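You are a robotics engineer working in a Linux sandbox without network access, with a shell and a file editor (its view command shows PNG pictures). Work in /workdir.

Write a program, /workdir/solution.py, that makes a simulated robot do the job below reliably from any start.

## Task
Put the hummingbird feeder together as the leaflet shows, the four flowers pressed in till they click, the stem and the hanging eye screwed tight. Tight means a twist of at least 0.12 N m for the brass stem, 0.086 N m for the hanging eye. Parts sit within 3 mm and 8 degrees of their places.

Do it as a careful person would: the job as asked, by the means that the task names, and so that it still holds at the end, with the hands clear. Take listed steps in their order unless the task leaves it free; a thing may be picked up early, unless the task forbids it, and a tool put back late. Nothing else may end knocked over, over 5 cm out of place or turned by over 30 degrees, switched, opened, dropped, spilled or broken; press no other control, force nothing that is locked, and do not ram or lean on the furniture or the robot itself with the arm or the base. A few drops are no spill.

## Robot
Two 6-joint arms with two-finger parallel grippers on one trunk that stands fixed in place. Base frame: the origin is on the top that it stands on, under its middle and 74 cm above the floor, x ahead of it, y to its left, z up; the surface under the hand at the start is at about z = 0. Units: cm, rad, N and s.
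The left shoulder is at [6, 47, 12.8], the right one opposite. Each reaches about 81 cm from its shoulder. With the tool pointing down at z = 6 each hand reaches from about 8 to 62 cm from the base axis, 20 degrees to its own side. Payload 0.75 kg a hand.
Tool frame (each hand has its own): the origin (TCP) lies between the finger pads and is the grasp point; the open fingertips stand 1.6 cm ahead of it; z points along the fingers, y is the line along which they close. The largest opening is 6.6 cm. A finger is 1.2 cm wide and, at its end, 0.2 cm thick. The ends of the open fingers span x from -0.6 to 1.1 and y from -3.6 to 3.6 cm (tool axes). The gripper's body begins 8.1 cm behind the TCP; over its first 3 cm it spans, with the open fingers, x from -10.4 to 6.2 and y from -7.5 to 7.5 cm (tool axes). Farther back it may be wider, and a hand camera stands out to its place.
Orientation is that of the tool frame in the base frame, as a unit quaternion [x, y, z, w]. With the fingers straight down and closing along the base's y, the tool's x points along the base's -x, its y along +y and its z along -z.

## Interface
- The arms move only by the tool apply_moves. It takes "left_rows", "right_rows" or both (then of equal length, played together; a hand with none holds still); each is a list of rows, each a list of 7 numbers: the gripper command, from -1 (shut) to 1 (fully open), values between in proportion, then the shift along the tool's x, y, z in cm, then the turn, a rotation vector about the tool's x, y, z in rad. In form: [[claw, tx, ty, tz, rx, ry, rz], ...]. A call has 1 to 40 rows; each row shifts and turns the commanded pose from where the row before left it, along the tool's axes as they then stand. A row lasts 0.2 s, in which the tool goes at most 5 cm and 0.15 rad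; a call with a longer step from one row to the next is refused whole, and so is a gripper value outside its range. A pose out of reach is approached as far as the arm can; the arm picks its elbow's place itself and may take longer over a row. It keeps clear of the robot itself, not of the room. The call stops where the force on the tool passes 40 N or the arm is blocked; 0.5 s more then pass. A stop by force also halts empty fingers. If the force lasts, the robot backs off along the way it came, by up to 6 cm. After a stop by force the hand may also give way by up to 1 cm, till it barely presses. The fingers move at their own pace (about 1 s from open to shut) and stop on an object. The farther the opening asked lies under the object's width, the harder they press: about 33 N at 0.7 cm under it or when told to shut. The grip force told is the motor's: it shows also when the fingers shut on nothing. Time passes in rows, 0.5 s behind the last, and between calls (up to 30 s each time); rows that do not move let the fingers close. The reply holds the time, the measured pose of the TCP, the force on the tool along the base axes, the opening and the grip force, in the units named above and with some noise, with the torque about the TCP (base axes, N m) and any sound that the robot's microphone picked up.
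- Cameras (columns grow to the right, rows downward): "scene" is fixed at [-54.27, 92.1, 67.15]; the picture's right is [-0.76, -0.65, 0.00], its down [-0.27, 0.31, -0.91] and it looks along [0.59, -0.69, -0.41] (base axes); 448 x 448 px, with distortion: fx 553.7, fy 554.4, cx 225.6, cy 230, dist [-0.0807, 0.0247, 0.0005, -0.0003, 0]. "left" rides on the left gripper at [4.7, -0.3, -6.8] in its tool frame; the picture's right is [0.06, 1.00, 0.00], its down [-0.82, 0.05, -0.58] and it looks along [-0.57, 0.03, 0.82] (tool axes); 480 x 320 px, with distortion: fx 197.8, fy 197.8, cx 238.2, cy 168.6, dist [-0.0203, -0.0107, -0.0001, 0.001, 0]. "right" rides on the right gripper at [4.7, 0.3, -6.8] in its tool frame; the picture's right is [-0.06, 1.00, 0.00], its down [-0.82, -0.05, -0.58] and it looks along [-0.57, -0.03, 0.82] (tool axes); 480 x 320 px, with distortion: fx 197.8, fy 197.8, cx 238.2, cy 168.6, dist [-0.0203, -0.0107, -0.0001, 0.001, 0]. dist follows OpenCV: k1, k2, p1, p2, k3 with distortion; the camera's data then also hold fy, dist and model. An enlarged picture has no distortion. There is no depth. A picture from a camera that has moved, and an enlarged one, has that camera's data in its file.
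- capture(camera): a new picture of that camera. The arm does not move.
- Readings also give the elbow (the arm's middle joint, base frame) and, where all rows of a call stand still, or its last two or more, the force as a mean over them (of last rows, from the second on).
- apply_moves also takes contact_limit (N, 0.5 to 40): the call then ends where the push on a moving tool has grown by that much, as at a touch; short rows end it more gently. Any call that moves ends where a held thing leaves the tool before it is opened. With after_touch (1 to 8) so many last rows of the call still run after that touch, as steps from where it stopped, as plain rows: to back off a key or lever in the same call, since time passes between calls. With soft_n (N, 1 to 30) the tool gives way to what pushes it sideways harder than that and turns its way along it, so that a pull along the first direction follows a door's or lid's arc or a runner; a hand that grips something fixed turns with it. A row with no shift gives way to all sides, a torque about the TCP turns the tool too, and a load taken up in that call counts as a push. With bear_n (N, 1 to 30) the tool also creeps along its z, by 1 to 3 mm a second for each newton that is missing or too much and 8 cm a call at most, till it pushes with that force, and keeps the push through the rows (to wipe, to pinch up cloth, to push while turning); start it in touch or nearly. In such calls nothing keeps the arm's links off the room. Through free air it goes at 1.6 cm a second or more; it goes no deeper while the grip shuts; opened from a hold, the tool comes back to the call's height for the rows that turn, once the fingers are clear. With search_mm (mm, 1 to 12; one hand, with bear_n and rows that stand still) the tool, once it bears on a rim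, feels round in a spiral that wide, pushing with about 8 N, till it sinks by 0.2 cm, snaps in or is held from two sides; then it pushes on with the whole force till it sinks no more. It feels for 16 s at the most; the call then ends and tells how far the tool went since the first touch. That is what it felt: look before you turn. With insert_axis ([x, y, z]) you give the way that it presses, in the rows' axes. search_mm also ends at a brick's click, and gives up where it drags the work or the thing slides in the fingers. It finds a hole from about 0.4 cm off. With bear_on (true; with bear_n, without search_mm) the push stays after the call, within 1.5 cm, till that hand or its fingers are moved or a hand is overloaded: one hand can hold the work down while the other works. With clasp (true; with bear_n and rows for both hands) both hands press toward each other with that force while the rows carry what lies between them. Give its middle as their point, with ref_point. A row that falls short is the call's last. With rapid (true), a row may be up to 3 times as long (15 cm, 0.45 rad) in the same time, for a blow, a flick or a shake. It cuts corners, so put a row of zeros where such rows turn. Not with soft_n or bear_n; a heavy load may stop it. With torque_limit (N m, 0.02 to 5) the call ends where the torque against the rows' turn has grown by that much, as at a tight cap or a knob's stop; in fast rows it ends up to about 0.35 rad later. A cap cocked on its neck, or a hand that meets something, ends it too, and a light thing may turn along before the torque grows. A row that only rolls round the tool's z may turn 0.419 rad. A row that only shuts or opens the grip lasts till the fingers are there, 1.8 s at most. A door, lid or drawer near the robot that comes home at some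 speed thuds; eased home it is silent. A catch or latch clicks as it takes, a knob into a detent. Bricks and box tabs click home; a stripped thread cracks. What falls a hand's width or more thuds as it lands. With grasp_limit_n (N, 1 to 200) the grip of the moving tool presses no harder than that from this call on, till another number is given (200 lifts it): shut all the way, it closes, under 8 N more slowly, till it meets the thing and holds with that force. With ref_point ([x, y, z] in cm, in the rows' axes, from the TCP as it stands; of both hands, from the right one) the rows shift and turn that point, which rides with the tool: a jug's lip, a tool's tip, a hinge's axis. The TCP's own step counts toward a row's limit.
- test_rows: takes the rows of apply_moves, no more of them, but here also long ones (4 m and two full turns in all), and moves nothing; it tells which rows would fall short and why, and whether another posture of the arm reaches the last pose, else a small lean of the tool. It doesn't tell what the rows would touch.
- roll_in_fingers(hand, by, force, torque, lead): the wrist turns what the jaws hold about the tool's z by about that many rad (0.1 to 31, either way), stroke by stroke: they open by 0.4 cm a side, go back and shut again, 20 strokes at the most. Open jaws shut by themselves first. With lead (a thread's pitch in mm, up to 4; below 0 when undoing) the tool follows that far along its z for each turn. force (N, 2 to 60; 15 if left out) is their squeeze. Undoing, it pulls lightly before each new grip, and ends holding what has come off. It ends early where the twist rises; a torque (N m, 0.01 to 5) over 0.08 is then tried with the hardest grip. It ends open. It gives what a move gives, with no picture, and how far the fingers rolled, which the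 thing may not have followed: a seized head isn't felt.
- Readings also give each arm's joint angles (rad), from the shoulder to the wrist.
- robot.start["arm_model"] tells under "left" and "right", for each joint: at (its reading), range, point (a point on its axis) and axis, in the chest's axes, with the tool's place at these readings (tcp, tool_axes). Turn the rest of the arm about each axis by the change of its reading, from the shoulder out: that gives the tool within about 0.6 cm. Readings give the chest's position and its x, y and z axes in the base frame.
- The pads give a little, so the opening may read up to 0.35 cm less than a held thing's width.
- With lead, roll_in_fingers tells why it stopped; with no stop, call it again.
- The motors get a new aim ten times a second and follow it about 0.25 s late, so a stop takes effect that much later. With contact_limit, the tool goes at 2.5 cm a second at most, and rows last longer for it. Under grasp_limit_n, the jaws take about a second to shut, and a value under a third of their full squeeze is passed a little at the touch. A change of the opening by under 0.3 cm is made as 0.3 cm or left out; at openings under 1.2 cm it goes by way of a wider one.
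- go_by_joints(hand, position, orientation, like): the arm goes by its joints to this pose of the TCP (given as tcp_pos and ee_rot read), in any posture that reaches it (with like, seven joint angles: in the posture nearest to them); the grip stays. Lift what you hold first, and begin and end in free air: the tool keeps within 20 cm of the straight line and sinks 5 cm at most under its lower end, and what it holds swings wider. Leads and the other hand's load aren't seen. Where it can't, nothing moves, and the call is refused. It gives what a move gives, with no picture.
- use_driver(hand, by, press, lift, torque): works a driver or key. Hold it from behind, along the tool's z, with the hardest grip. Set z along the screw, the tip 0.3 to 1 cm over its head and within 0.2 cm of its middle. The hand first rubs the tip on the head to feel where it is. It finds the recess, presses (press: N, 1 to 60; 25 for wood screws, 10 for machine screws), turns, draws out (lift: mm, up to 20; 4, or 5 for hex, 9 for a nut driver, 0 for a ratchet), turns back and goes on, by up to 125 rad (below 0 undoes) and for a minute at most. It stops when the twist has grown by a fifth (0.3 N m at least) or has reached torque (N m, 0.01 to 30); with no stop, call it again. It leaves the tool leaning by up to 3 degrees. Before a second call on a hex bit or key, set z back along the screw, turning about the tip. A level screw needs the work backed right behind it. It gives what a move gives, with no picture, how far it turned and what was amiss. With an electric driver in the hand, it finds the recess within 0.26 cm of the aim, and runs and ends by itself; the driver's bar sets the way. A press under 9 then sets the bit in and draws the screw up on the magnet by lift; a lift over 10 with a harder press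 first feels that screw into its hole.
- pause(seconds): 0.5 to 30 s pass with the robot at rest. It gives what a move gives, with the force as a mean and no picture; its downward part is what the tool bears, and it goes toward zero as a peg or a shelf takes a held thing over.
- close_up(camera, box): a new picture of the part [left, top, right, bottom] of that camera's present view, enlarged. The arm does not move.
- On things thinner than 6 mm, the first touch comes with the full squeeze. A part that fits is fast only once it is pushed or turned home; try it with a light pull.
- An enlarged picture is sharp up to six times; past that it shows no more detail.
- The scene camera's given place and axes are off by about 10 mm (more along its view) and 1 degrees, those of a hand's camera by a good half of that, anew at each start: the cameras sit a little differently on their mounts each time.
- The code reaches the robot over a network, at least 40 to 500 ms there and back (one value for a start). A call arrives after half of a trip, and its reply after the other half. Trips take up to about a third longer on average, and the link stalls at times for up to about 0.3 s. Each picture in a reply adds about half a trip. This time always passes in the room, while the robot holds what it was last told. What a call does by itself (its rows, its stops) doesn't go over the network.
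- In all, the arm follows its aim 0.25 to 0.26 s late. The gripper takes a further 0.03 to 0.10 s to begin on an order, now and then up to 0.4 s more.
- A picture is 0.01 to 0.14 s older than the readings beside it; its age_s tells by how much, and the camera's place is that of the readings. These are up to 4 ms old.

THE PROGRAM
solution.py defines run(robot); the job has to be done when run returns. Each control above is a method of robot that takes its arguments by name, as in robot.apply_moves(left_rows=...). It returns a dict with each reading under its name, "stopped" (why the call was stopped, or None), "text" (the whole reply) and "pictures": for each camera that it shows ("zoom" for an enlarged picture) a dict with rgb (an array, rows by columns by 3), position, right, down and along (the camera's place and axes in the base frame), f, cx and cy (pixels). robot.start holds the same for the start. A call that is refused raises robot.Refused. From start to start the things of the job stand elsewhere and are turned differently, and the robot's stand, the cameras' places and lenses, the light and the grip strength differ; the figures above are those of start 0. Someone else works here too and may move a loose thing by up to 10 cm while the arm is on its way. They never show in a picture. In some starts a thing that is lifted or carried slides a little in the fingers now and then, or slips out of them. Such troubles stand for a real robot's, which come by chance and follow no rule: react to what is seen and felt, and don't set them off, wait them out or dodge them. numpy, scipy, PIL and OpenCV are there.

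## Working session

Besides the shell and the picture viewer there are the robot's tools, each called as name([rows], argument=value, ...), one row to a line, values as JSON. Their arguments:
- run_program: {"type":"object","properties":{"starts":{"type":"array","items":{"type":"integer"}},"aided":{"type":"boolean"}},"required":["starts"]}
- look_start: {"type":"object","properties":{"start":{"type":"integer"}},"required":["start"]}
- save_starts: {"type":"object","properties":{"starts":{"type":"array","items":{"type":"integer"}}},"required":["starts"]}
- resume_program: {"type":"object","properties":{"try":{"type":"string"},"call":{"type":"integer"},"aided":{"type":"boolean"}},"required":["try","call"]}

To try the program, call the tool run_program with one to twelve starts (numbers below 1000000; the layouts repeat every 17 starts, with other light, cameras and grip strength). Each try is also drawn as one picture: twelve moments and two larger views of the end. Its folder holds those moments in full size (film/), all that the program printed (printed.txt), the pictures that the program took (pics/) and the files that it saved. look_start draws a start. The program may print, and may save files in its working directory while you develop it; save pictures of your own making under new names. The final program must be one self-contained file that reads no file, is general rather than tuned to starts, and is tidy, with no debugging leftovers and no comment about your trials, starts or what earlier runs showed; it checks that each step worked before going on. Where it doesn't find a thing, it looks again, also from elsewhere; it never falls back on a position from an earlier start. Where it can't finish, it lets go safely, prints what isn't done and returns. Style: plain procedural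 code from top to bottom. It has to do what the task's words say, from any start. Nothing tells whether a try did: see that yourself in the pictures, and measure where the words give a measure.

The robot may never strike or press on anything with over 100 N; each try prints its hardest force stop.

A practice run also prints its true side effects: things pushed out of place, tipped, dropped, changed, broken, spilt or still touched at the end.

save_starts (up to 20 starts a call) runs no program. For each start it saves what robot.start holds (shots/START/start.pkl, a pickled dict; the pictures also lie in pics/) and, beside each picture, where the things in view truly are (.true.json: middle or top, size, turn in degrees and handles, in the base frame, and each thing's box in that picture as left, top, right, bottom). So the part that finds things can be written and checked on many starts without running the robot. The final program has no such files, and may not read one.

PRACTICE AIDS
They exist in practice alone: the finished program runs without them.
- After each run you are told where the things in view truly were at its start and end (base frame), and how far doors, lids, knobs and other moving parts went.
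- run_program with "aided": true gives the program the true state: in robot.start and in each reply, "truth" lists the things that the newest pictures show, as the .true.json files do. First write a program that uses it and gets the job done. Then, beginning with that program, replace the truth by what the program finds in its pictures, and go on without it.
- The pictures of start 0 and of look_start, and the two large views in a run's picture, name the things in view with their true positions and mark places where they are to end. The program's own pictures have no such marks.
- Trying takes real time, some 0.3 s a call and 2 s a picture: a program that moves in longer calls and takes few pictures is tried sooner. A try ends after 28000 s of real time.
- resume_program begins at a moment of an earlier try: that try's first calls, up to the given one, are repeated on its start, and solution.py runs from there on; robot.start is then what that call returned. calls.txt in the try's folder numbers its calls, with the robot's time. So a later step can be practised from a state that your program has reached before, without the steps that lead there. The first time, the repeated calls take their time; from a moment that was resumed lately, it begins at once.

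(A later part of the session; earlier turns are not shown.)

resume_program(try="019_start8", call=340, aided=true)

```text
start 8: the program ran to its end; ended at 514 s after 42 calls; force stops 0; side effects: none; picture: runs/021_start8/film.png
truly, at the start (base frame, cm): nectar dish middle [22.5, 2.6, 3.0], turned 28.0 degrees; feeder cover middle [26.5, 31.3, 1.4], turned 6.0 degrees; ant moat middle [42.6, 10.6, 1.0], turned -81.0 degrees; feeder flower middle [37.7, -15.6, 1.1], turned -121.0 degrees; feeder flower middle [39.1, -9.7, 1.1], turned 122.0 degrees; feeder flower middle [36.9, 4.2, 1.1], turned -101.0 degrees; feeder flower middle [17.1, -33.9, 1.1], turned 50.0 degrees; brass stem middle [29.3, -16.5, 7.3], turned 90.0 degrees; hanging eye middle [16.4, -23.4, 0.7], turned 126.0 degrees; feeder leaflet middle [61.5, 12.7, 13.3], turned -90.0 degrees; small drying block middle [26.5, -20.5, 1.3], turned -90.0 degrees
truly, at the end (base frame, cm): nectar dish middle [16.7, 1.5, 3.0], turned -6.0 degrees; feeder cover middle [16.7, 1.5, 3.5], turned -73.0 degrees; ant moat middle [42.6, 10.6, 1.0], turned -81.0 degrees; feeder flower middle [37.7, -15.6, 1.1], turned -121.0 degrees; feeder flower middle [18.1, -3.0, 3.4], turned 126.0 degrees; feeder flower middle [36.9, 4.2, 1.1], turned -101.0 degrees; brass stem middle [16.7, 1.5, 10.5], turned 141.0 degrees; hanging eye middle [16.4, -23.4, 0.7], turned 126.0 degrees; small drying block middle [26.5, -20.5, 1.3], turned -90.0 degrees; feeder leaflet middle [61.5, 12.7, 13.3], turned -90.0 degrees
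  -0.52] push 16.4 Mz 0.0 w 1.3 25.0 lag [ -8   8  41  15 -26 -30] []
stem [16.7, 1.9] y141 t0 z[4.8, 16.2] dish [16.7, 1.9] y-6 t0 z[0.0, 5.9]
[4] up t=472.4 [16.76  1.86 19.33] lean [ 0.96 -0.59] push -4.5 Mz 0.06 w 3.0 0.0 lag [-15 -62  45  19 -21 -28] []
[5] resync t=473.3 [17.03  1.34 18.68] lean [-0.12 -0.94] push 2.9 Mz -0.04 w 3.0 0.1 lag [ -1 -48   2   2  -2   0] []
     
[11] settled t=478.8 [16.69  2.31 14.01] lean [0.12 0.12] push -7.2 Mz -0.04 w 3.0 0.1 lag [ -4 -51  -3   1  -4  -6] []
[15] touch t=482.8 [16.84  2.39 14.01] lean [ 0.09 -0.05] push 8.9 Mz 0.02 w 1.32 25.4 lag [ -2   5   5   1 -10   3] []
[16] slide t=483.8 [16.88  2.46 13.78] lean [0.18 0.4 ] push 17.4 Mz -0.03 w 1.32 24.8 lag [ -2   6  11   1 -10   3] []
[17] slide t=484.8 [16.88  2.58 13.38] lean [0.24 0.68] push 17.7 Mz -0.04 w 1.32 25.4 lag [-2  8 11  1 -7  2] []
[18] slide t=485.8 [16.91  2.63 13.06] lean [0.31 0.96] push 18.4 Mz -0.06 w 1.32 25.2 lag [-2 10 13  1 -6  3] []
[19] rest t=488.4 [16.91  2.65 13.04] lean [0.32 1.01] push 16.2 Mz -0.02 w 1.32 25.0 lag [ 0 11 11  1 -4  3] []
[24] settled t=492.7 [16.72  2.02 12.53] lean [-0.04 -0.08] push 3.3 Mz -0.01 w 3.02 0.0 lag [  0 -51  12   2 -11   0] []
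[26] touch t=494.7 [16.73  2.05 12.52] lean [-0.11  0.11] push 9.9 Mz -0.01 w 1.32 25.3 lag [ 0 -2  6  0 -4  2] []
[27] slide t=495.7 [16.76  2.09 12.42] lean [-0.    0.61] push 17.3 Mz 0.0 w 1.32 24.6 lag [ 0  5  9  0 -5  2] []
[28] slide t=496.7 [16.76  2.11 12.11] lean [0.05 0.84] push 18.3 Mz -0.02 w 1.32 25.3 lag [ 0  8 10  0 -5  2] []
[29] slide t=497.7 [16.75  2.17 11.86] lean [0.11 1.12] push 18.7 Mz -0.01 w 1.32 25.5 lag [ 0 11 14  0 -7  2] []
[30] rest t=500.3 [16.75  2.18 11.83] lean [0.1  1.06] push 17.2 Mz -0.01 w 1.32 25.0 lag [ 0 11 12  0 -6  2] []
[34] settled t=503.6 [16.73  1.97 10.78] lean [-0.09 -0.31] push 1.6 Mz 0.02 w 3.02 0.1 lag [  0 -42   1   2  -4   1] []
[36] touch t=505.7 [16.73  2.01 10.77] lean [-0.04 -0.08] push 10.9 Mz -0.01 w 1.32 25.5 lag [ 0 -2 -1  2  0  1] []
[37] slide t=506.7 [16.73  2.01 10.77] lean [-0.03 -0.03] push 12.8 Mz -0.04 w 1.32 25.6 lag [  0   1  11   2 -14   1] []
[38] slide t=507.7 [16.76  2.1  10.47] lean [0.05 0.31] push 17.6 Mz -0.01 w 1.32 25.2 lag [  0   4  12   2 -12   1] []
[39] slide t=508.7 [16.78  2.15 10.21] lean [0.11 0.59] push 18.6 Mz 0.0 w 1.32 25.5 lag [  0   8  12   2 -11   0] []
[40] rest t=511.3 [16.78  2.16 10.19] lean [0.13 0.7 ] push 16.1 Mz 0.04 w 1.32 24.7 lag [ 0  8 12  2 -9  0] []
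real 54 cpu 1
```

```bash
cd /workdir && ls && ls runs | tail -30 && cat build.sh xb.sh && cat src/a_head.py src/b_arm.py
```

```text
__pycache__
build.sh
c1.py
common.py
core.py
errs.py
fit1.pkl
fit1.py
geterr.py
ident.py
lag.py
lib0.py
m1.png
m2.png
m2.py
meas.py
mont.py
pics
runs
shots
solution.py
src
start0
tab.py
tips.py
x1.py
x10.py
x2.py
x3.py
x4.py
x5.py
x6.py
x7.py
x8.py
x9.py
xb.sh
xlib.py
002_start1
003_start10
004_start10
004_start7
005_start7
006_start10
007_start10
007_start6
007_start8
008_start8
009_start10
009_start16
009_start6
010_start8
011_start8
012_start8
013_start8
014_start8
015_start8
016_start8
017_start8
018_start10
019_start8
020_start8
021_start8
#!/bin/bash
# ./build.sh [extra.py]  -> dev build; ./build.sh final -> final build
cd /workdir
if [ "$1" = final ]; then cat src/[a-z]_*.py > solution.py; else cat src/[a-z]_*.py $1 src/dev.py > solution.py; fi
cat src/[a-z]_*.py > core.py
python3 -m py_compile solution.py
#!/bin/bash
cd /workdir; cat src/[a-z]_*.py errs.py xlib.py $1 src/dev.py > solution.py; python3 -m py_compile solution.py
"""Put the hummingbird feeder together: dish, cover, four flowers, stem, moat, eye.

Lengths are in cm. A pose is a pair (position, rotation matrix) in the base frame; a part's
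frame has its origin in the middle of its foot and z along its axis.
"""
import cv2
import numpy as np
from scipy.ndimage import map_coordinates
from scipy.optimize import least_squares
from scipy.spatial.transform import Rotation

HANDS = ("left", "right")
SIDE = {"left": 1.0, "right": -1.0}
UP = np.array([0.0, 0.0, 1.0])
state = {}


class Trouble(Exception):
    """A step did not work."""


def unit(v):
    return v / np.linalg.norm(v, axis=-1, keepdims=True)


def turn(vector):
    """Rotation matrix (or matrices) of a rotation vector."""
    return Rotation.from_rotvec(vector).as_matrix()


def about(axis, angle):
    return turn(np.multiply.outer(angle, np.eye(3)[axis]))


def turn_between(rot_a, rot_b):
    """Rotation vector, in the base frame, that takes rot_a to rot_b."""
    return Rotation.from_matrix(rot_b @ rot_a.T).as_rotvec()


def compose(a, b):
    return a[0] + a[1] @ b[0], a[1] @ b[1]


def inverse(a):
    return -a[1].T @ a[0], a[1].T


def shifted(pose, by):
    return pose[0] + by, pose[1]


def pointing_down(yaw, lean=(0.0, 0.0)):
    """Tool rotation with the camera facing `yaw` and the fingers leaning toward `lean` (rad)."""
    return turn([lean[1], -lean[0], 0.0]) @ about(2, yaw) @ np.diag([-1.0, 1.0, -1.0])


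# ---------------------------------------------------------------- arms

UPPER_ARM, UPPER_ARM_BEND, FOREARM, WRIST_TO_TCP = 30.594, 0.1974, 30.0, 19.97
JOINT_LOW = np.array([-3.0, -1.75, 0.15, -2.0, 0.3, -2.95])
JOINT_HIGH = np.array([3.0, 1.18, 3.0, 2.0, 2.16, 2.95])
FULL_OPENING = 6.6
SHOULDER_SAG = 0.00062  # rad for each cm of reach


def forward(hand, q):
    """TCP position, tool rotation and elbow position at joint angles q (one set or many)."""
    waist = about(2, q[..., 0])
    elbow = state["shoulder"][hand] + UPPER_ARM * (waist @ about(1, q[..., 1] + UPPER_ARM_BEND))[..., 2]
    forearm = waist @ about(1, q[..., 1] + q[..., 2])
    rot = forearm @ about(2, q[..., 3]) @ about(1, q[..., 4]) @ about(2, q[..., 5])
    return elbow + FOREARM * forearm[..., 2] + WRIST_TO_TCP * rot[..., 2], rot, elbow


def joints_for(hand, pos, rot):
    """Joint readings that truly put the tool at this pose (or these poses); nan if out of reach."""
    wrist = pos - WRIST_TO_TCP * rot[..., 2] - state["shoulder"][hand]
    span = np.linalg.norm(wrist, axis=-1)
    waist = np.arctan2(wrist[..., 1], wrist[..., 0])
    slope = np.arccos(wrist[..., 2] / span)
    reach = np.clip(span, 1.0, UPPER_ARM + FOREARM - 1e-6)
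    upper = slope - np.arccos((reach ** 2 + UPPER_ARM ** 2 - FOREARM ** 2) / (2 * reach * UPPER_ARM))
    lower = slope + np.arccos((reach ** 2 + FOREARM ** 2 - UPPER_ARM ** 2) / (2 * reach * FOREARM))
    m = np.swapaxes(about(2, waist) @ about(1, lower), -1, -2) @ rot
    q = np.stack([waist, upper - UPPER_ARM_BEND, lower - upper + UPPER_ARM_BEND,
                  np.arctan2(m[..., 1, 2], m[..., 0, 2]), np.arccos(np.clip(m[..., 2, 2], -1, 1)),
                  np.arctan2(m[..., 2, 1], -m[..., 2, 0])], axis=-1)
    return np.where((span > reach)[..., None], np.nan, q - state["errors"][hand][:6])


def joints(hand):
    """Joint readings, signed so that both arms count alike."""
    flip = -SIDE[hand]
    return np.delete(state["reading"][hand + "_joint angles"], 2) * [flip, 1, 1, flip, 1, flip]


def aimed_joints(hand):
    return joints_for(hand, *state["aim"][hand]) + state["errors"][hand][:6]


def read_pose(hand):
    return np.array(state["reading"][hand + "_tcp_pos"], float), forward(hand, joints(hand))[1]


def tool_pose(hand):
    """Where the tool truly is: the reading, corrected by the calibrated joint offsets."""
    q = joints(hand)
    pos, rot, _ = forward(hand, q + state["errors"][hand][:6])
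    return pos + read_pose(hand)[0] - forward(hand, q)[0], rot


def opening(hand):
    return state["reading"][hand + "_grip_width"]


def reach_of(hand, pos):
    return np.linalg.norm((pos - state["shoulder"][hand])[..., :2], axis=-1)


def push(hand):
    """Downward push in N as the shoulder feels it; the other joints' friction drops out."""
    reading, pos = state["reading"], read_pose(hand)[0]
    torque = np.cross(pos - state["shoulder"][hand], reading[hand + "_wrist_force"])
    torque += 100 * np.array(reading[hand + "_moment"])
    return -torque @ about(2, joints(hand)[0])[:, 1] / reach_of(hand, pos)


def play(hand, aims, rest=1, **options):
    """Command the tool through a list of poses; returns why it was stopped, if it was."""
    rows, (pos, rot) = [], state["aim"][hand]
    claw = 2 * state["claw"][hand] / FULL_OPENING - 1
    for next_pos, next_rot in aims:
        rows.append([claw, *(rot.T @ (next_pos - pos)), *(rot.T @ turn_between(rot, next_rot))])
        pos, rot = next_pos, next_rot
    rows += [[claw, 0, 0, 0, 0, 0, 0]] * rest
    state["aim"][hand] = pos, rot
    for first in range(0, len(rows), 40):
        batch = np.array(rows[first:first + 40], float).tolist()
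        reply = state["reading"] = state["robot"].apply_moves(**{hand + "_rows": batch}, **options)
        state["heard"] += [line for line in reply["text"].splitlines() if line.startswith("heard")]
        if reply["stopped"]:
            state["aim"][hand] = read_pose(hand)
            return reply["stopped"]
    return None


def between(start, end, step, swing=0.12):
    """Evenly spaced poses on the straight way from one pose to another."""
    shift, spin = end[0] - start[0], turn_between(start[1], end[1])
    count = int(np.ceil(max(np.linalg.norm(shift) / step, np.linalg.norm(spin) / swing, 1e-6)))
    return [(start[0] + shift * i / count, turn(spin * i / count) @ start[1]) for i in range(1, count + 1)]


def drive(hand, route, rest=1, **options):
    """Command the arm through a list of joint angles."""
    if np.isnan(route).any():
        raise Trouble("a pose is out of the %s arm's reach" % hand)
    aims = [state["aim"][hand]]
    for pose in zip(*forward(hand, np.array(route))[:2]):
        aims += between(aims[-1], pose, 4.0, 0.145)
    stopped = play(hand, aims[1:], rest, **options)
    if stopped:
        raise Trouble("the %s arm was stopped: %s" % (hand, stopped))


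def with_lag(hand, route, lag):
    """Commands for a route: the joints trail them, and the shoulder much more so when it lifts."""
    lag = np.tile(lag, (len(route), 1))
    lifting = np.diff(route[:, 1], prepend=joints(hand)[1]) < 0
    sag = -SHOULDER_SAG * reach_of(hand, forward(hand, route)[0])
    lag[:, 1] = np.where(lifting, np.minimum(lag[:, 1], sag), np.maximum(lag[:, 1], -0.006))
    return route + lag


def straight(hand, start, goal, step=1.5):
    """Joint angles along the straight way between two true poses."""
    return joints_for(hand, *map(np.array, zip(*between(start, goal, step))))


def go(hand, goal, step=1.5):
    drive(hand, with_lag(hand, straight(hand, tool_pose(hand), goal, step), aimed_joints(hand) - joints(hand)))


def settle(hand, goal, point=np.zeros(3), within=0.06):
    """Creep up on a pose, against the joints' friction, till a point of the tool is where it should be."""
    for attempt in range(20):
        pos, rot = tool_pose(hand)
        waist = about(2, joints(hand)[0])
        outward, sideways, up = (goal[0] + goal[1] @ point - pos - rot @ point) @ waist
        spin = turn_between(rot, goal[1]) @ waist
        slack, level = within * (1 + attempt / 12), -0.2 < up < 0.2
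        stretch = abs(outward) > slack or abs(spin[1]) > 0.022 or not level
        swing = abs(sideways) > slack or np.hypot(spin[0], spin[2]) > 0.028
        if not (stretch or swing):
            return
        change = joints_for(hand, goal[0] - level * up * UP, goal[1]) - joints_for(hand, pos, rot)
        change *= [swing, stretch, stretch, swing, stretch, swing]
        lag = aimed_joints(hand) - joints(hand)
        route = (joints(hand) + change)[None]
        drive(hand, route + lag if level else with_lag(hand, route, lag))


def sink(hand, height, limit, step=0.15):
    """Lower the TCP by the shoulder alone, which keeps it from straying; false if it bears with limit N first."""
    for _ in range(60):
        pos = tool_pose(hand)[0]
        if pos[2] <= height or push(hand) >= limit:
            break
        aim = aimed_joints(hand)
        aim[1] = max(aim[1], joints(hand)[1] - 0.008) + step / reach_of(hand, pos)
        drive(hand, [aim])
    return tool_pose(hand)[0][2] <= height


def set_claw(hand, width, **options):
    state["claw"][hand] = float(np.clip(width, 0, FULL_OPENING))
    play(hand, [], **options)


def roll(hand, angle, step=0.4, point=np.zeros(3), **options):
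    """Roll the wrist about a point of the tool; returns why it was stopped, if it was."""
    pos, rot = state["aim"][hand]
    rots = rot @ about(2, np.linspace(0, angle, int(abs(angle) / step) + 2)[1:])
    return play(hand, [(pos + rot @ point - r @ point, r) for r in rots], **options)


def sweep(hand, q_from, q_to):
    """Joint angles along an arc round the shoulder, with height and reach changing evenly."""
    ends = forward(hand, np.array([q_from, q_to]) + state["errors"][hand][:6])[0] - state["shoulder"][hand]
    angle, reach = np.arctan2(ends[:, 1], ends[:, 0]), np.hypot(ends[:, 0], ends[:, 1])
    length = np.linalg.norm([np.ptp(angle) * reach.max(), np.ptp(reach), np.ptp(ends[:, 2])])
    change = q_to - q_from
    swing = abs(change[[0, 3, 5]]).sum() + abs(change[[1, 2, 4]].sum())
    count = int(max(length / 2.0, swing / 0.09)) + 2
    share = (1 - np.cos(np.linspace(0, np.pi, count + 1))) / 2
    rot = forward(hand, q_from + np.outer(share, change) + state["errors"][hand][:6])[1]
    angle, reach, height = (np.interp(share, [0, 1], v) for v in (angle, reach, ends[:, 2]))
    pos = np.column_stack([reach * np.cos(angle), reach * np.sin(angle), height]) + state["shoulder"][hand]
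    return joints_for(hand, pos, rot)[1:]


def follow(hand, route):
    drive(hand, with_lag(hand, route, np.zeros(6)), rest=2)
```

```bash
cd /workdir && cat src/c_pictures.py src/d_calibration.py src/z_run.py src/dev.py xlib.py errs.py
```

```text
# ---------------------------------------------------------------- pictures

def make_view(hand, picture):
    """A picture without distortion, with its colour maps and the arm's posture."""
    rgb = picture["rgb"]
    lens = np.array([[picture["f"], 0, picture["cx"]], [0, picture.get("fy", picture["f"]), picture["cy"]], [0, 0, 1]])
    if "dist" in picture:
        maps = cv2.initUndistortRectifyMap(lens, np.array(picture["dist"], float), None, lens, rgb.shape[1::-1], cv2.CV_32F)
        rgb = cv2.remap(rgb, *maps, cv2.INTER_CUBIC, borderMode=cv2.BORDER_REPLICATE)
    axes = np.column_stack([picture["right"], picture["down"], picture["along"]])
    return {"hand": hand, "q": joints(hand), "lens": lens, "opening": opening(hand),
            "log": np.log(cv2.GaussianBlur(rgb.astype(np.float32), (0, 0), 0.6) + 8),
            "read": (np.array(picture["position"], float), Rotation.from_matrix(axes).as_matrix())}


def capture(hand):
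    return make_view(hand, state["robot"].capture(camera=hand)["pictures"][hand])


def true_cameras(hand, q, pos, rot, errors):
    """Camera poses as read (one or many), corrected by joint offsets and the mount's error."""
    read_pos, read_rot, _ = forward(hand, q)
    true_pos, true_rot, _ = forward(hand, q + errors[:6])
    back = np.swapaxes(read_rot, -1, -2)
    offset = back @ (pos - read_pos)[..., None] + errors[6:9, None]
    return true_pos + (true_rot @ offset)[..., 0], true_rot @ turn(errors[9:]) @ back @ rot


def camera(view):
    return true_cameras(view["hand"], view["q"], *view["read"], state["errors"][view["hand"]])


def project(view, points, pose=None):
    """Pixels of base-frame points; far outside the picture for points behind the camera."""
    pos, rot = pose or camera(view)
    image = (points - pos) @ rot @ view["lens"].T
    return np.where(image[..., 2:] > 1, image[..., :2] / np.maximum(image[..., 2:], 1), -9999.0)


def at_height(view, pixels, z):
    """Where the rays through these pixels meet a level plane."""
    pos, rot = camera(view)
    rays = np.concatenate([pixels, np.ones_like(pixels[..., :1])], axis=-1) @ np.linalg.inv(view["lens"]).T @ rot.T
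    return pos + rays * (z - pos[2]) / np.minimum(rays[..., 2:], -0.05)


def sample(image, pixels, outside=np.nan):
    return map_coordinates(image, np.moveaxis(pixels, -1, 0)[::-1], order=1, cval=outside, output=np.float32)


def tints(view):
    """Log ratios red/green and green/blue, and log brightness."""
    red, green, blue = np.moveaxis(view["log"], -1, 0)
    return red - green, green - blue, view["log"].max(axis=-1)


def learn_wood(hand, views):
    """Note how this camera renders the table top; all colours are judged against it."""
    warm, gold, light = np.concatenate([np.reshape(tints(v), (3, -1))[:, ::7] for v in views], axis=1)
    wood = (warm > 0.08) & (warm < 0.45) & (gold > 0.2) & (gold < 0.8) & (light > 4.4)
    state["wood"][hand] = np.median([warm[wood], gold[wood], light[wood]], axis=1)


def colours(view):
    """Maps that are above zero where the picture shows each kind of surface."""
    if "colours" not in view:
        warm, gold, light = (t - w for t, w in zip(tints(view), state["wood"][view["hand"]]))
        view["colours"] = {
            "yellow": np.minimum(gold - 0.3, warm + 0.4),
            "green": np.minimum(-0.42 - warm, gold + 0.45),
            "red": np.minimum(warm - 0.7 * gold - 0.24, light + 1.5),
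            "pale": np.minimum(-0.15 - gold, light + 0.9),
            "wood": np.min([0.25 - gold, gold + 0.15, 0.22 - warm, warm + 0.3, light + 1.0], axis=0)}
    return view["colours"]


def finger_mask(view):
    """True where the fingers, at their present opening, cover the picture."""
    if "fingers" not in view:
        pos, rot, _ = forward(view["hand"], view["q"] + state["errors"][view["hand"]][:6])
        mask = np.zeros(view["log"].shape[:2], np.uint8)
        for finger in finger_points(view["opening"]):
            points = pos + finger[finger[:, 2] > -6.5] @ rot.T
            cam_pos, cam_rot = camera(view)
            pixels = project(view, points[(points - cam_pos) @ cam_rot[:, 2] > 1.2])
            cv2.fillConvexPoly(mask, cv2.convexHull(pixels.round().astype(np.int32)), 1)
        grow = 2 * int(view["lens"][0, 0] / 100) + 1
        view["fingers"] = cv2.dilate(mask, np.ones((grow, grow))) > 0
    return view["fingers"]


def finger_points(width):
    """Points on the outline of each finger, in the tool frame."""
    points = []
    for z in (1.55, 0.6, -0.5, -1.7, -3.0, -4.2, -6.0, -7.5):
        half, thick = min(0.5 + 0.42 * (1.55 - z), 2.85), min(0.22 + 0.38 * (1.55 - z), 2.3)
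        points += [(0.3 + x, width / 2 + y, z) for x in (-half, 0, half) for y in (0, thick)]
    return np.array(points), np.array(points) * [1, -1, 1]


def blobs(view, score, z):
    """Whole patches where score is above zero: middle pixel, area at height z, fill, share of wood round them."""
    fine = cv2.resize(score, None, fx=3, fy=3, interpolation=cv2.INTER_LINEAR) > 0
    hidden, wood = finger_mask(view).astype(np.float32), colours(view)["wood"]
    pos, rot = camera(view)
    found = []
    for outline in cv2.findContours(fine.astype(np.uint8), cv2.RETR_EXTERNAL, cv2.CHAIN_APPROX_SIMPLE)[0]:
        hull = cv2.convexHull(outline)
        moments = cv2.moments(hull)
        if moments["m00"] < 90:
            continue
        middle = (np.array([moments["m10"], moments["m01"]]) / moments["m00"] + 0.5) / 3 - 0.5
        rim = (hull[:, 0] + 0.5) / 3 - 0.5
        ray = at_height(view, middle, z) - pos
        if sample(hidden, rim + 2 * unit(rim - middle), 1).max() > 0 or ray[2] > -0.45 * np.linalg.norm(ray):
            continue
        depth = ray @ rot[:, 2]
        found.append({"pixel": middle, "fill": cv2.contourArea(outline) / moments["m00"],
                      "area": moments["m00"] / 9 * (depth / view["lens"][0, 0]) ** 2 * depth / np.linalg.norm(ray),
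                      "on wood": np.mean(sample(wood, rim + 4 * unit(rim - middle), 0) > 0)})
    return found


# ---------------------------------------------------------------- calibration

# Spread of the six joint offsets, the camera's shift and the camera's turn on its mount.
ERROR_SPREAD = np.array([0.03, 0.012, 0.012, 0.06, 0.025, 0.06] + [0.7] * 3 + [0.011] * 3)
FINGERTIP = np.array([0.79, 3.3, 1.5])
# Landmark kinds: height, how well it is known, and the pixel noise of a sighting.
LANDMARKS = {"flower": (1.6, 0.7, 0.6), "moat": (1.1, 0.15, 0.5), "port": (1.1, 0.03, 0.4),
             "socket": (1.6, 0.03, 0.4)}
# Survey poses of the left hand: x, y, z, yaw, lean toward x, lean toward y; mirrored for the right.
SURVEY = [(33, 27, 25, 0.0, 0.2, 0.0), (32, 25, 22, 1.2, -0.1, 0.1), (22, 16, 22, 1.7, 0.1, -0.25),
          (20, 13, 22, 0.0, -0.25, 0.1), (33, 14, 22, -0.3, 0.15, -0.2), (26, 14, 22, -1.5, -0.15, -0.25),
          (20, 17, 22, -2.7, -0.2, -0.1), (34, 21, 22, -2.8, 0.1, -0.1), (33, 29, 22, -1.4, -0.1, 0.25)]


def find_fingertips(views):
    """Pixels of the open fingers' outer corners: the fingers are what stays dark in every picture."""
    light = np.sort([np.exp(v["log"][..., 0]) for v in views], axis=0)[-2]
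    finger, table = np.percentile(light[110:220], [10, 75])
    dark = cv2.resize(light, None, fx=4, fy=4, interpolation=cv2.INTER_LINEAR) < (finger + table) / 2
    pixels = (np.argwhere(dark)[:, ::-1] + 0.5) / 4 - 0.5
    pixels = pixels[(pixels[:, 1] > 90) & (pixels[:, 1] < 210)]
    tips = []
    for side in (-1, 1):
        own = pixels[side * (pixels[:, 0] - light.shape[1] / 2) > 0]
        ahead = own @ [-0.7 * side, -1]
        tips.append(own[ahead > ahead.max() - 0.3].mean(axis=0))
    return np.array(tips)


def find_landmarks(view):
    """(kind, pixel) of the small round things in a picture that mark fixed points."""
    maps, light = colours(view), view["log"][..., 0]
    shade = cv2.medianBlur((light * 40).astype(np.uint8), 21) / np.float32(40) - light
    plate = cv2.morphologyEx((maps["red"] > 0).astype(np.uint8), cv2.MORPH_OPEN, np.ones((3, 3)))
    for outline in cv2.findContours(plate, cv2.RETR_EXTERNAL, cv2.CHAIN_APPROX_SIMPLE)[0]:
        cv2.drawContours(plate, [outline], 0, 1, -1)
    found = [("flower", b) for b in blobs(view, maps["yellow"] - 0.08, 1.6)
             if 4.0 < b["area"] < 9.0 and b["fill"] > 0.85 and b["on wood"] > 0.6]
    found += [("moat", b) for b in blobs(view, maps["green"], 1.1)
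              if 18 < b["area"] < 29 and b["fill"] > 0.9 and b["on wood"] > 0.6]
    found += [("port", b) for b in blobs(view, np.where(plate, np.maximum(-maps["red"], shade - 0.35), -1), 1.1)
              if 0.35 < b["area"] < 1.1 and b["fill"] > 0.9 and b["on wood"] < 0.1]
    found += [("socket", b) for b in blobs(view, shade - 0.3, 1.6)
              if 0.4 < b["area"] < 1.6 and b["fill"] > 0.92 and b["on wood"] > 0.8]
    return [(kind, b["pixel"]) for kind, b in found]


def group_sightings(views, gate):
    """Group the landmarks of all pictures by where they fall on the table."""
    groups = []
    for kind, (z, _, _) in LANDMARKS.items():
        seen = [(i, pixel) for i, view in enumerate(views) for k, pixel in view["landmarks"] if k == kind]
        spots = np.reshape([at_height(views[i], pixel, z) for i, pixel in seen], (-1, 3))
        left = np.ones(len(seen), bool)
        while left.any():
            near = (np.linalg.norm(spots[:, None] - spots, axis=2) < gate) & left & left[:, None]
            members = np.flatnonzero(near[near.sum(axis=1).argmax()])
            left[members] = False
            if len({seen[m][0] for m in members}) > 2:
                groups.append({"kind": kind, "point": np.median(spots[members], axis=0),
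                               "seen": [seen[m] for m in members]})
    return groups


def adjust(views, groups):
    """Fit both arms' errors and the landmarks' places to the sightings and the fingertips."""
    q, lens = (np.array([v[key] for v in views]) for key in ("q", "lens"))
    pos, rot = (np.array([v["read"][k] for v in views]) for k in (0, 1))
    own = {hand: np.array([v["hand"] == hand for v in views]) for hand in HANDS}
    which = np.array([i for g in groups for i, _ in g["seen"]], int)
    what = np.array([n for n, g in enumerate(groups) for _ in g["seen"]], int)
    pixels = np.reshape([pixel for g in groups for _, pixel in g["seen"]], (-1, 2))
    height, slack, noise = np.reshape([LANDMARKS[g["kind"]] for g in groups], (-1, 3)).T

    def misfit(x):
        cam_pos, cam_rot, points, parts = pos.copy(), rot.copy(), x[24:].reshape(-1, 3), []
        for hand, errors in zip(HANDS, x[:24].reshape(2, 12) * ERROR_SPREAD):
            mine = own[hand]
            cam_pos[mine], cam_rot[mine] = true_cameras(hand, q[mine], pos[mine], rot[mine], errors)
            tcp, tool, _ = forward(hand, q[mine] + errors[:6])
            tips = tcp[:, None] + FINGERTIP * [[1, -1, 1], [1, 1, 1]] @ np.swapaxes(tool, 1, 2)
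            image = (tips - cam_pos[mine, None]) @ cam_rot[mine] @ np.swapaxes(lens[mine], 1, 2)
            parts.append((np.mean(image[..., :2] / image[..., 2:], axis=0) - state["tips"][hand]).ravel() / 0.4)
        image = ((points[what] - cam_pos[which])[:, None] @ cam_rot[which] @ np.swapaxes(lens[which], 1, 2))[:, 0]
        off = (image[:, :2] / image[:, 2:] - pixels) / noise[what, None]
        off /= (1 + (off ** 2).sum(axis=1, keepdims=True) / 4) ** 0.3
        return np.concatenate([off.ravel(), *parts, x[:24], (points[:, 2] - height) / slack])

    start = np.concatenate([state["errors"][hand] / ERROR_SPREAD for hand in HANDS] + [g["point"] for g in groups])
    x = least_squares(misfit, start, method="lm", max_nfev=40 * len(start)).x
    state["errors"] = dict(zip(HANDS, x[:24].reshape(2, 12) * ERROR_SPREAD))
    for group, point in zip(groups, x[24:].reshape(-1, 3)):
        group["point"] = point
    for view in views:
        view.pop("fingers", None)


def survey_pose(hand, x, y, z, yaw, lean_x, lean_y):
    side = SIDE[hand]
    return np.array([x, side * y, z], float), pointing_down(side * yaw, (lean_x, side * lean_y))


def calibrate(views):
    """Find both arms' joint offsets and camera mounts from the survey's pictures."""
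    for hand in HANDS:
        own = [v for v in views if v["hand"] == hand]
        learn_wood(hand, own)
        state["tips"][hand] = find_fingertips(own)
    adjust(views, [])
    for view in views:
        view["landmarks"] = find_landmarks(view)
    for gate in (2.6, 2.0, 1.5):
        groups = group_sightings(views, gate)
        adjust(views, groups)
    return groups


def begin(robot):
    start = robot.start
    state.clear()
    state.update(robot=robot, reading=start, wood={}, tips={}, heard=[], errors={hand: np.zeros(12) for hand in HANDS},
                 claw=dict.fromkeys(HANDS, FULL_OPENING))
    state["shoulder"] = {hand: np.add(start["arm_model"][hand]["point"][1], start["chest position"]) for hand in HANDS}
    state["aim"] = {hand: read_pose(hand) for hand in HANDS}


def fly(hand, goal):
    follow(hand, sweep(hand, joints(hand), joints_for(hand, *goal)))


def park_pose(hand):
    return survey_pose(hand, 37, 36, 23, 0, 0, 0)


def survey():
    views = []
    for hand in HANDS:
        fly(hand, park_pose(hand))
    for hand in HANDS:
        for pose in SURVEY:
            fly(hand, survey_pose(hand, *pose))
            views.append(capture(hand))
        fly(hand, park_pose(hand))
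    return views


def run(robot):
    begin(robot)
    views = survey()
    groups = calibrate(views)
    for g in groups: print(g['kind'], g['point'].round(2), len(g['seen']))


# ================================================================ DEV ONLY
import pickle, time, traceback
np.set_printoptions(precision=2, suppress=True, linewidth=170)
LOG = []
class Spy:
    def __init__(s, robot): s.r = robot; s.start = robot.start; s.Refused = robot.Refused; s.n = 0; s.truth = robot.start.get('truth')
    def __getattr__(s, name):
        def call(**kw):
            r = getattr(s.r, name)(**kw); s.n += 1
            if r.get('truth'): s.truth = r['truth']
            e = {k: v for k, v in r.items() if k != 'pictures'}
            e['pictures'] = {c: dict(p, rgb=cv2.imencode('.jpg', p['rgb'][..., ::-1], [1, 97, cv2.IMWRITE_JPEG_SAMPLING_FACTOR, cv2.IMWRITE_JPEG_SAMPLING_FACTOR_444])[1]) for c, p in r.get('pictures', {}).items()}
            LOG.append((name, kw, e))
            if r.get('stopped'): print('   [%d] stopped:' % s.n, r['stopped'])
            return r
        return call
def dev_truth(name):
    return [t for t in (state['robot'].truth or []) if name in t['name']]
main_run = run
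def run(robot):
    t0 = time.time()
    try:
        main_run(Spy(robot))
    except Exception:
        traceback.print_exc(file=__import__('sys').stdout)
    finally:
        st = {k: v for k, v in robot.start.items() if k != 'pictures'}
        pickle.dump(dict(start=st, log=LOG), open('log.pkl', 'wb'))
        print('real', round(time.time() - t0), 'cpu', round(time.process_time()))

# ---- experiment helpers
def xbegin(robot, s):
    st = robot.start
    state.clear()
    state.update(robot=robot, reading=st, wood={}, tips={}, heard=[], errors={h: np.array(ERRS[s][h]) for h in HANDS}, claw=dict.fromkeys(HANDS, FULL_OPENING))
    state["shoulder"] = {h: np.array([6, 47 * SIDE[h], 12.8]) for h in HANDS}
    state["aim"] = {h: read_pose(h) for h in HANDS}
def mark(name):
    pickle.dump({k: state[k] for k in ('aim', 'claw', 'reading')} | {'reading': {k: v for k, v in state['reading'].items() if k != 'pictures'}}, open('mark_%s.pkl' % name, 'wb'))
    print('== mark', name, 'call', state['robot'].n, 'aim', repr({h: (state['aim'][h][0].round(3).tolist(), Rotation.from_matrix(state['aim'][h][1]).as_rotvec().round(4).tolist()) for h in HANDS}), state['claw'])
def unmark(aim, claw):
    state['aim'] = {h: (np.array(a[0]), turn(a[1])) for h, a in aim.items()}; state['claw'] = claw
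def say(h, tag, text=False):
    r = state['reading']; p, R = tool_pose(h)
    print('[%d] %s t=%.1f' % (state['robot'].n, tag, r['clock']), p, 'lean', np.degrees(R[:2, 2]), 'push %.1f' % push(h), 'Mz', r[h + '_moment'][2], 'w', opening(h), r[h + '_grasp_force'], 'lag', ((aimed_joints(h) - joints(h)) * 1000).round().astype(int), state['heard'])
    state['heard'] = []
    if text: print('    ', ' | '.join(l for l in r['text'].split('\n') if not l.startswith(('left_', 'right_', 'chest', 'clock')))[:700])
def P(x, y, z, yaw, lean=(0, 0)):
    return np.array([x, y, z], float), pointing_down(yaw, lean)
def snap(h, *names, box=(140, 60, 340, 240)):
    state['robot'].close_up(camera=h, box=list(box))
    state['robot'].capture(camera='scene')
    for n in names:
        for t in dev_truth(n): print('      truth', t['name'], t['centre'], t['yaw'], t['tilt'], t['foot_top_z'])
def rise(h, z):
    p, R = tool_pose(h); go(h, (np.array([p[0], p[1], z]), R))
def spin(h, by, step=0.4, rest=1, **o):
    p, R = state['aim'][h]
    return play(h, between((p, R), (p, R @ about(2, by)), 1, step), rest=rest, **o)
def spin(h, by, step=0.4, rest=1, **o):
    p, R = state['aim'][h]; n = int(abs(by) / step) + 1
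    return play(h, [(p, R @ about(2, by * (i + 1) / n)) for i in range(n)], rest=rest, **o)
def tr(*names):
    state['robot'].capture(camera='scene')
    return ' '.join('%s %s y%d t%d z%s' % (n, t['centre'][:2], t['yaw'], t['tilt'], t['foot_top_z']) for n in names for t in dev_truth(n))
def q5lag(h):
    return turn_between(read_pose(h)[1], state['aim'][h][1]) @ read_pose(h)[1][:, 2]
def dz(h, d, **o):
    return play(h, between(state['aim'][h], shifted(state['aim'][h], [0, 0, d]), 0.5), **o)
PAD = np.array([0.3, 0, 0])
def spin_about(h, by, step=0.14, rest=1, point=PAD, **o):
    p, R = state['aim'][h]; n = int(abs(by) / step) + 1; c = p + R @ point
    Rs = [R @ about(2, by * (i + 1) / n) for i in range(n)]
    return play(h, [(c - Q @ point, Q) for Q in Rs], rest=rest, **o)
def PP(x, y, z, yaw, lean=(0, 0)):
    R = pointing_down(yaw, lean); return np.array([x, y, z]) - R @ PAD, R
def yaw_of(h):
    R = tool_pose(h)[1]; return np.arctan2(-R[1, 0], -R[0, 0])
ERRS={10: {'left': [-0.02193, 0.00182, -0.00416, 0.05574, -0.00346, 0.00225, 0.70747, 0.67608, -0.78576, -0.00155, -0.00636, -0.00317], 'right': [0.01919, 0.00188, -0.00071, -0.03925, -0.01146, -0.06795, -0.59737, -0.48409, 1.28092, -0.00978, -0.00523, -0.00502]}, 8: {'left': [0.00429, -0.0023, 0.0042, 0.00428, 0.01256, -0.02919, -0.20204, -0.20366, -0.18428, -0.00444, 0.0162, -0.0029], 'right': [-0.00897, -0.00486, 0.00659, -0.00665, 0.01939, -0.05543, -0.05285, 0.04267, 0.35198, -0.0006, 0.00038, -0.00257]}, 6: {'left': [0.02528, -0.00798, -0.00142, -0.07692, 0.00769, 0.04192, 0.43091, 0.3021, -0.48934, -0.00237, -0.0163, 0.00431], 'right': [0.01598, 0.0052, -0.00103, -0.0376, -0.01031, -0.02231, 0.15143, -0.1609, 1.12336, -0.00174, -0.00621, -0.00221]}}
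```

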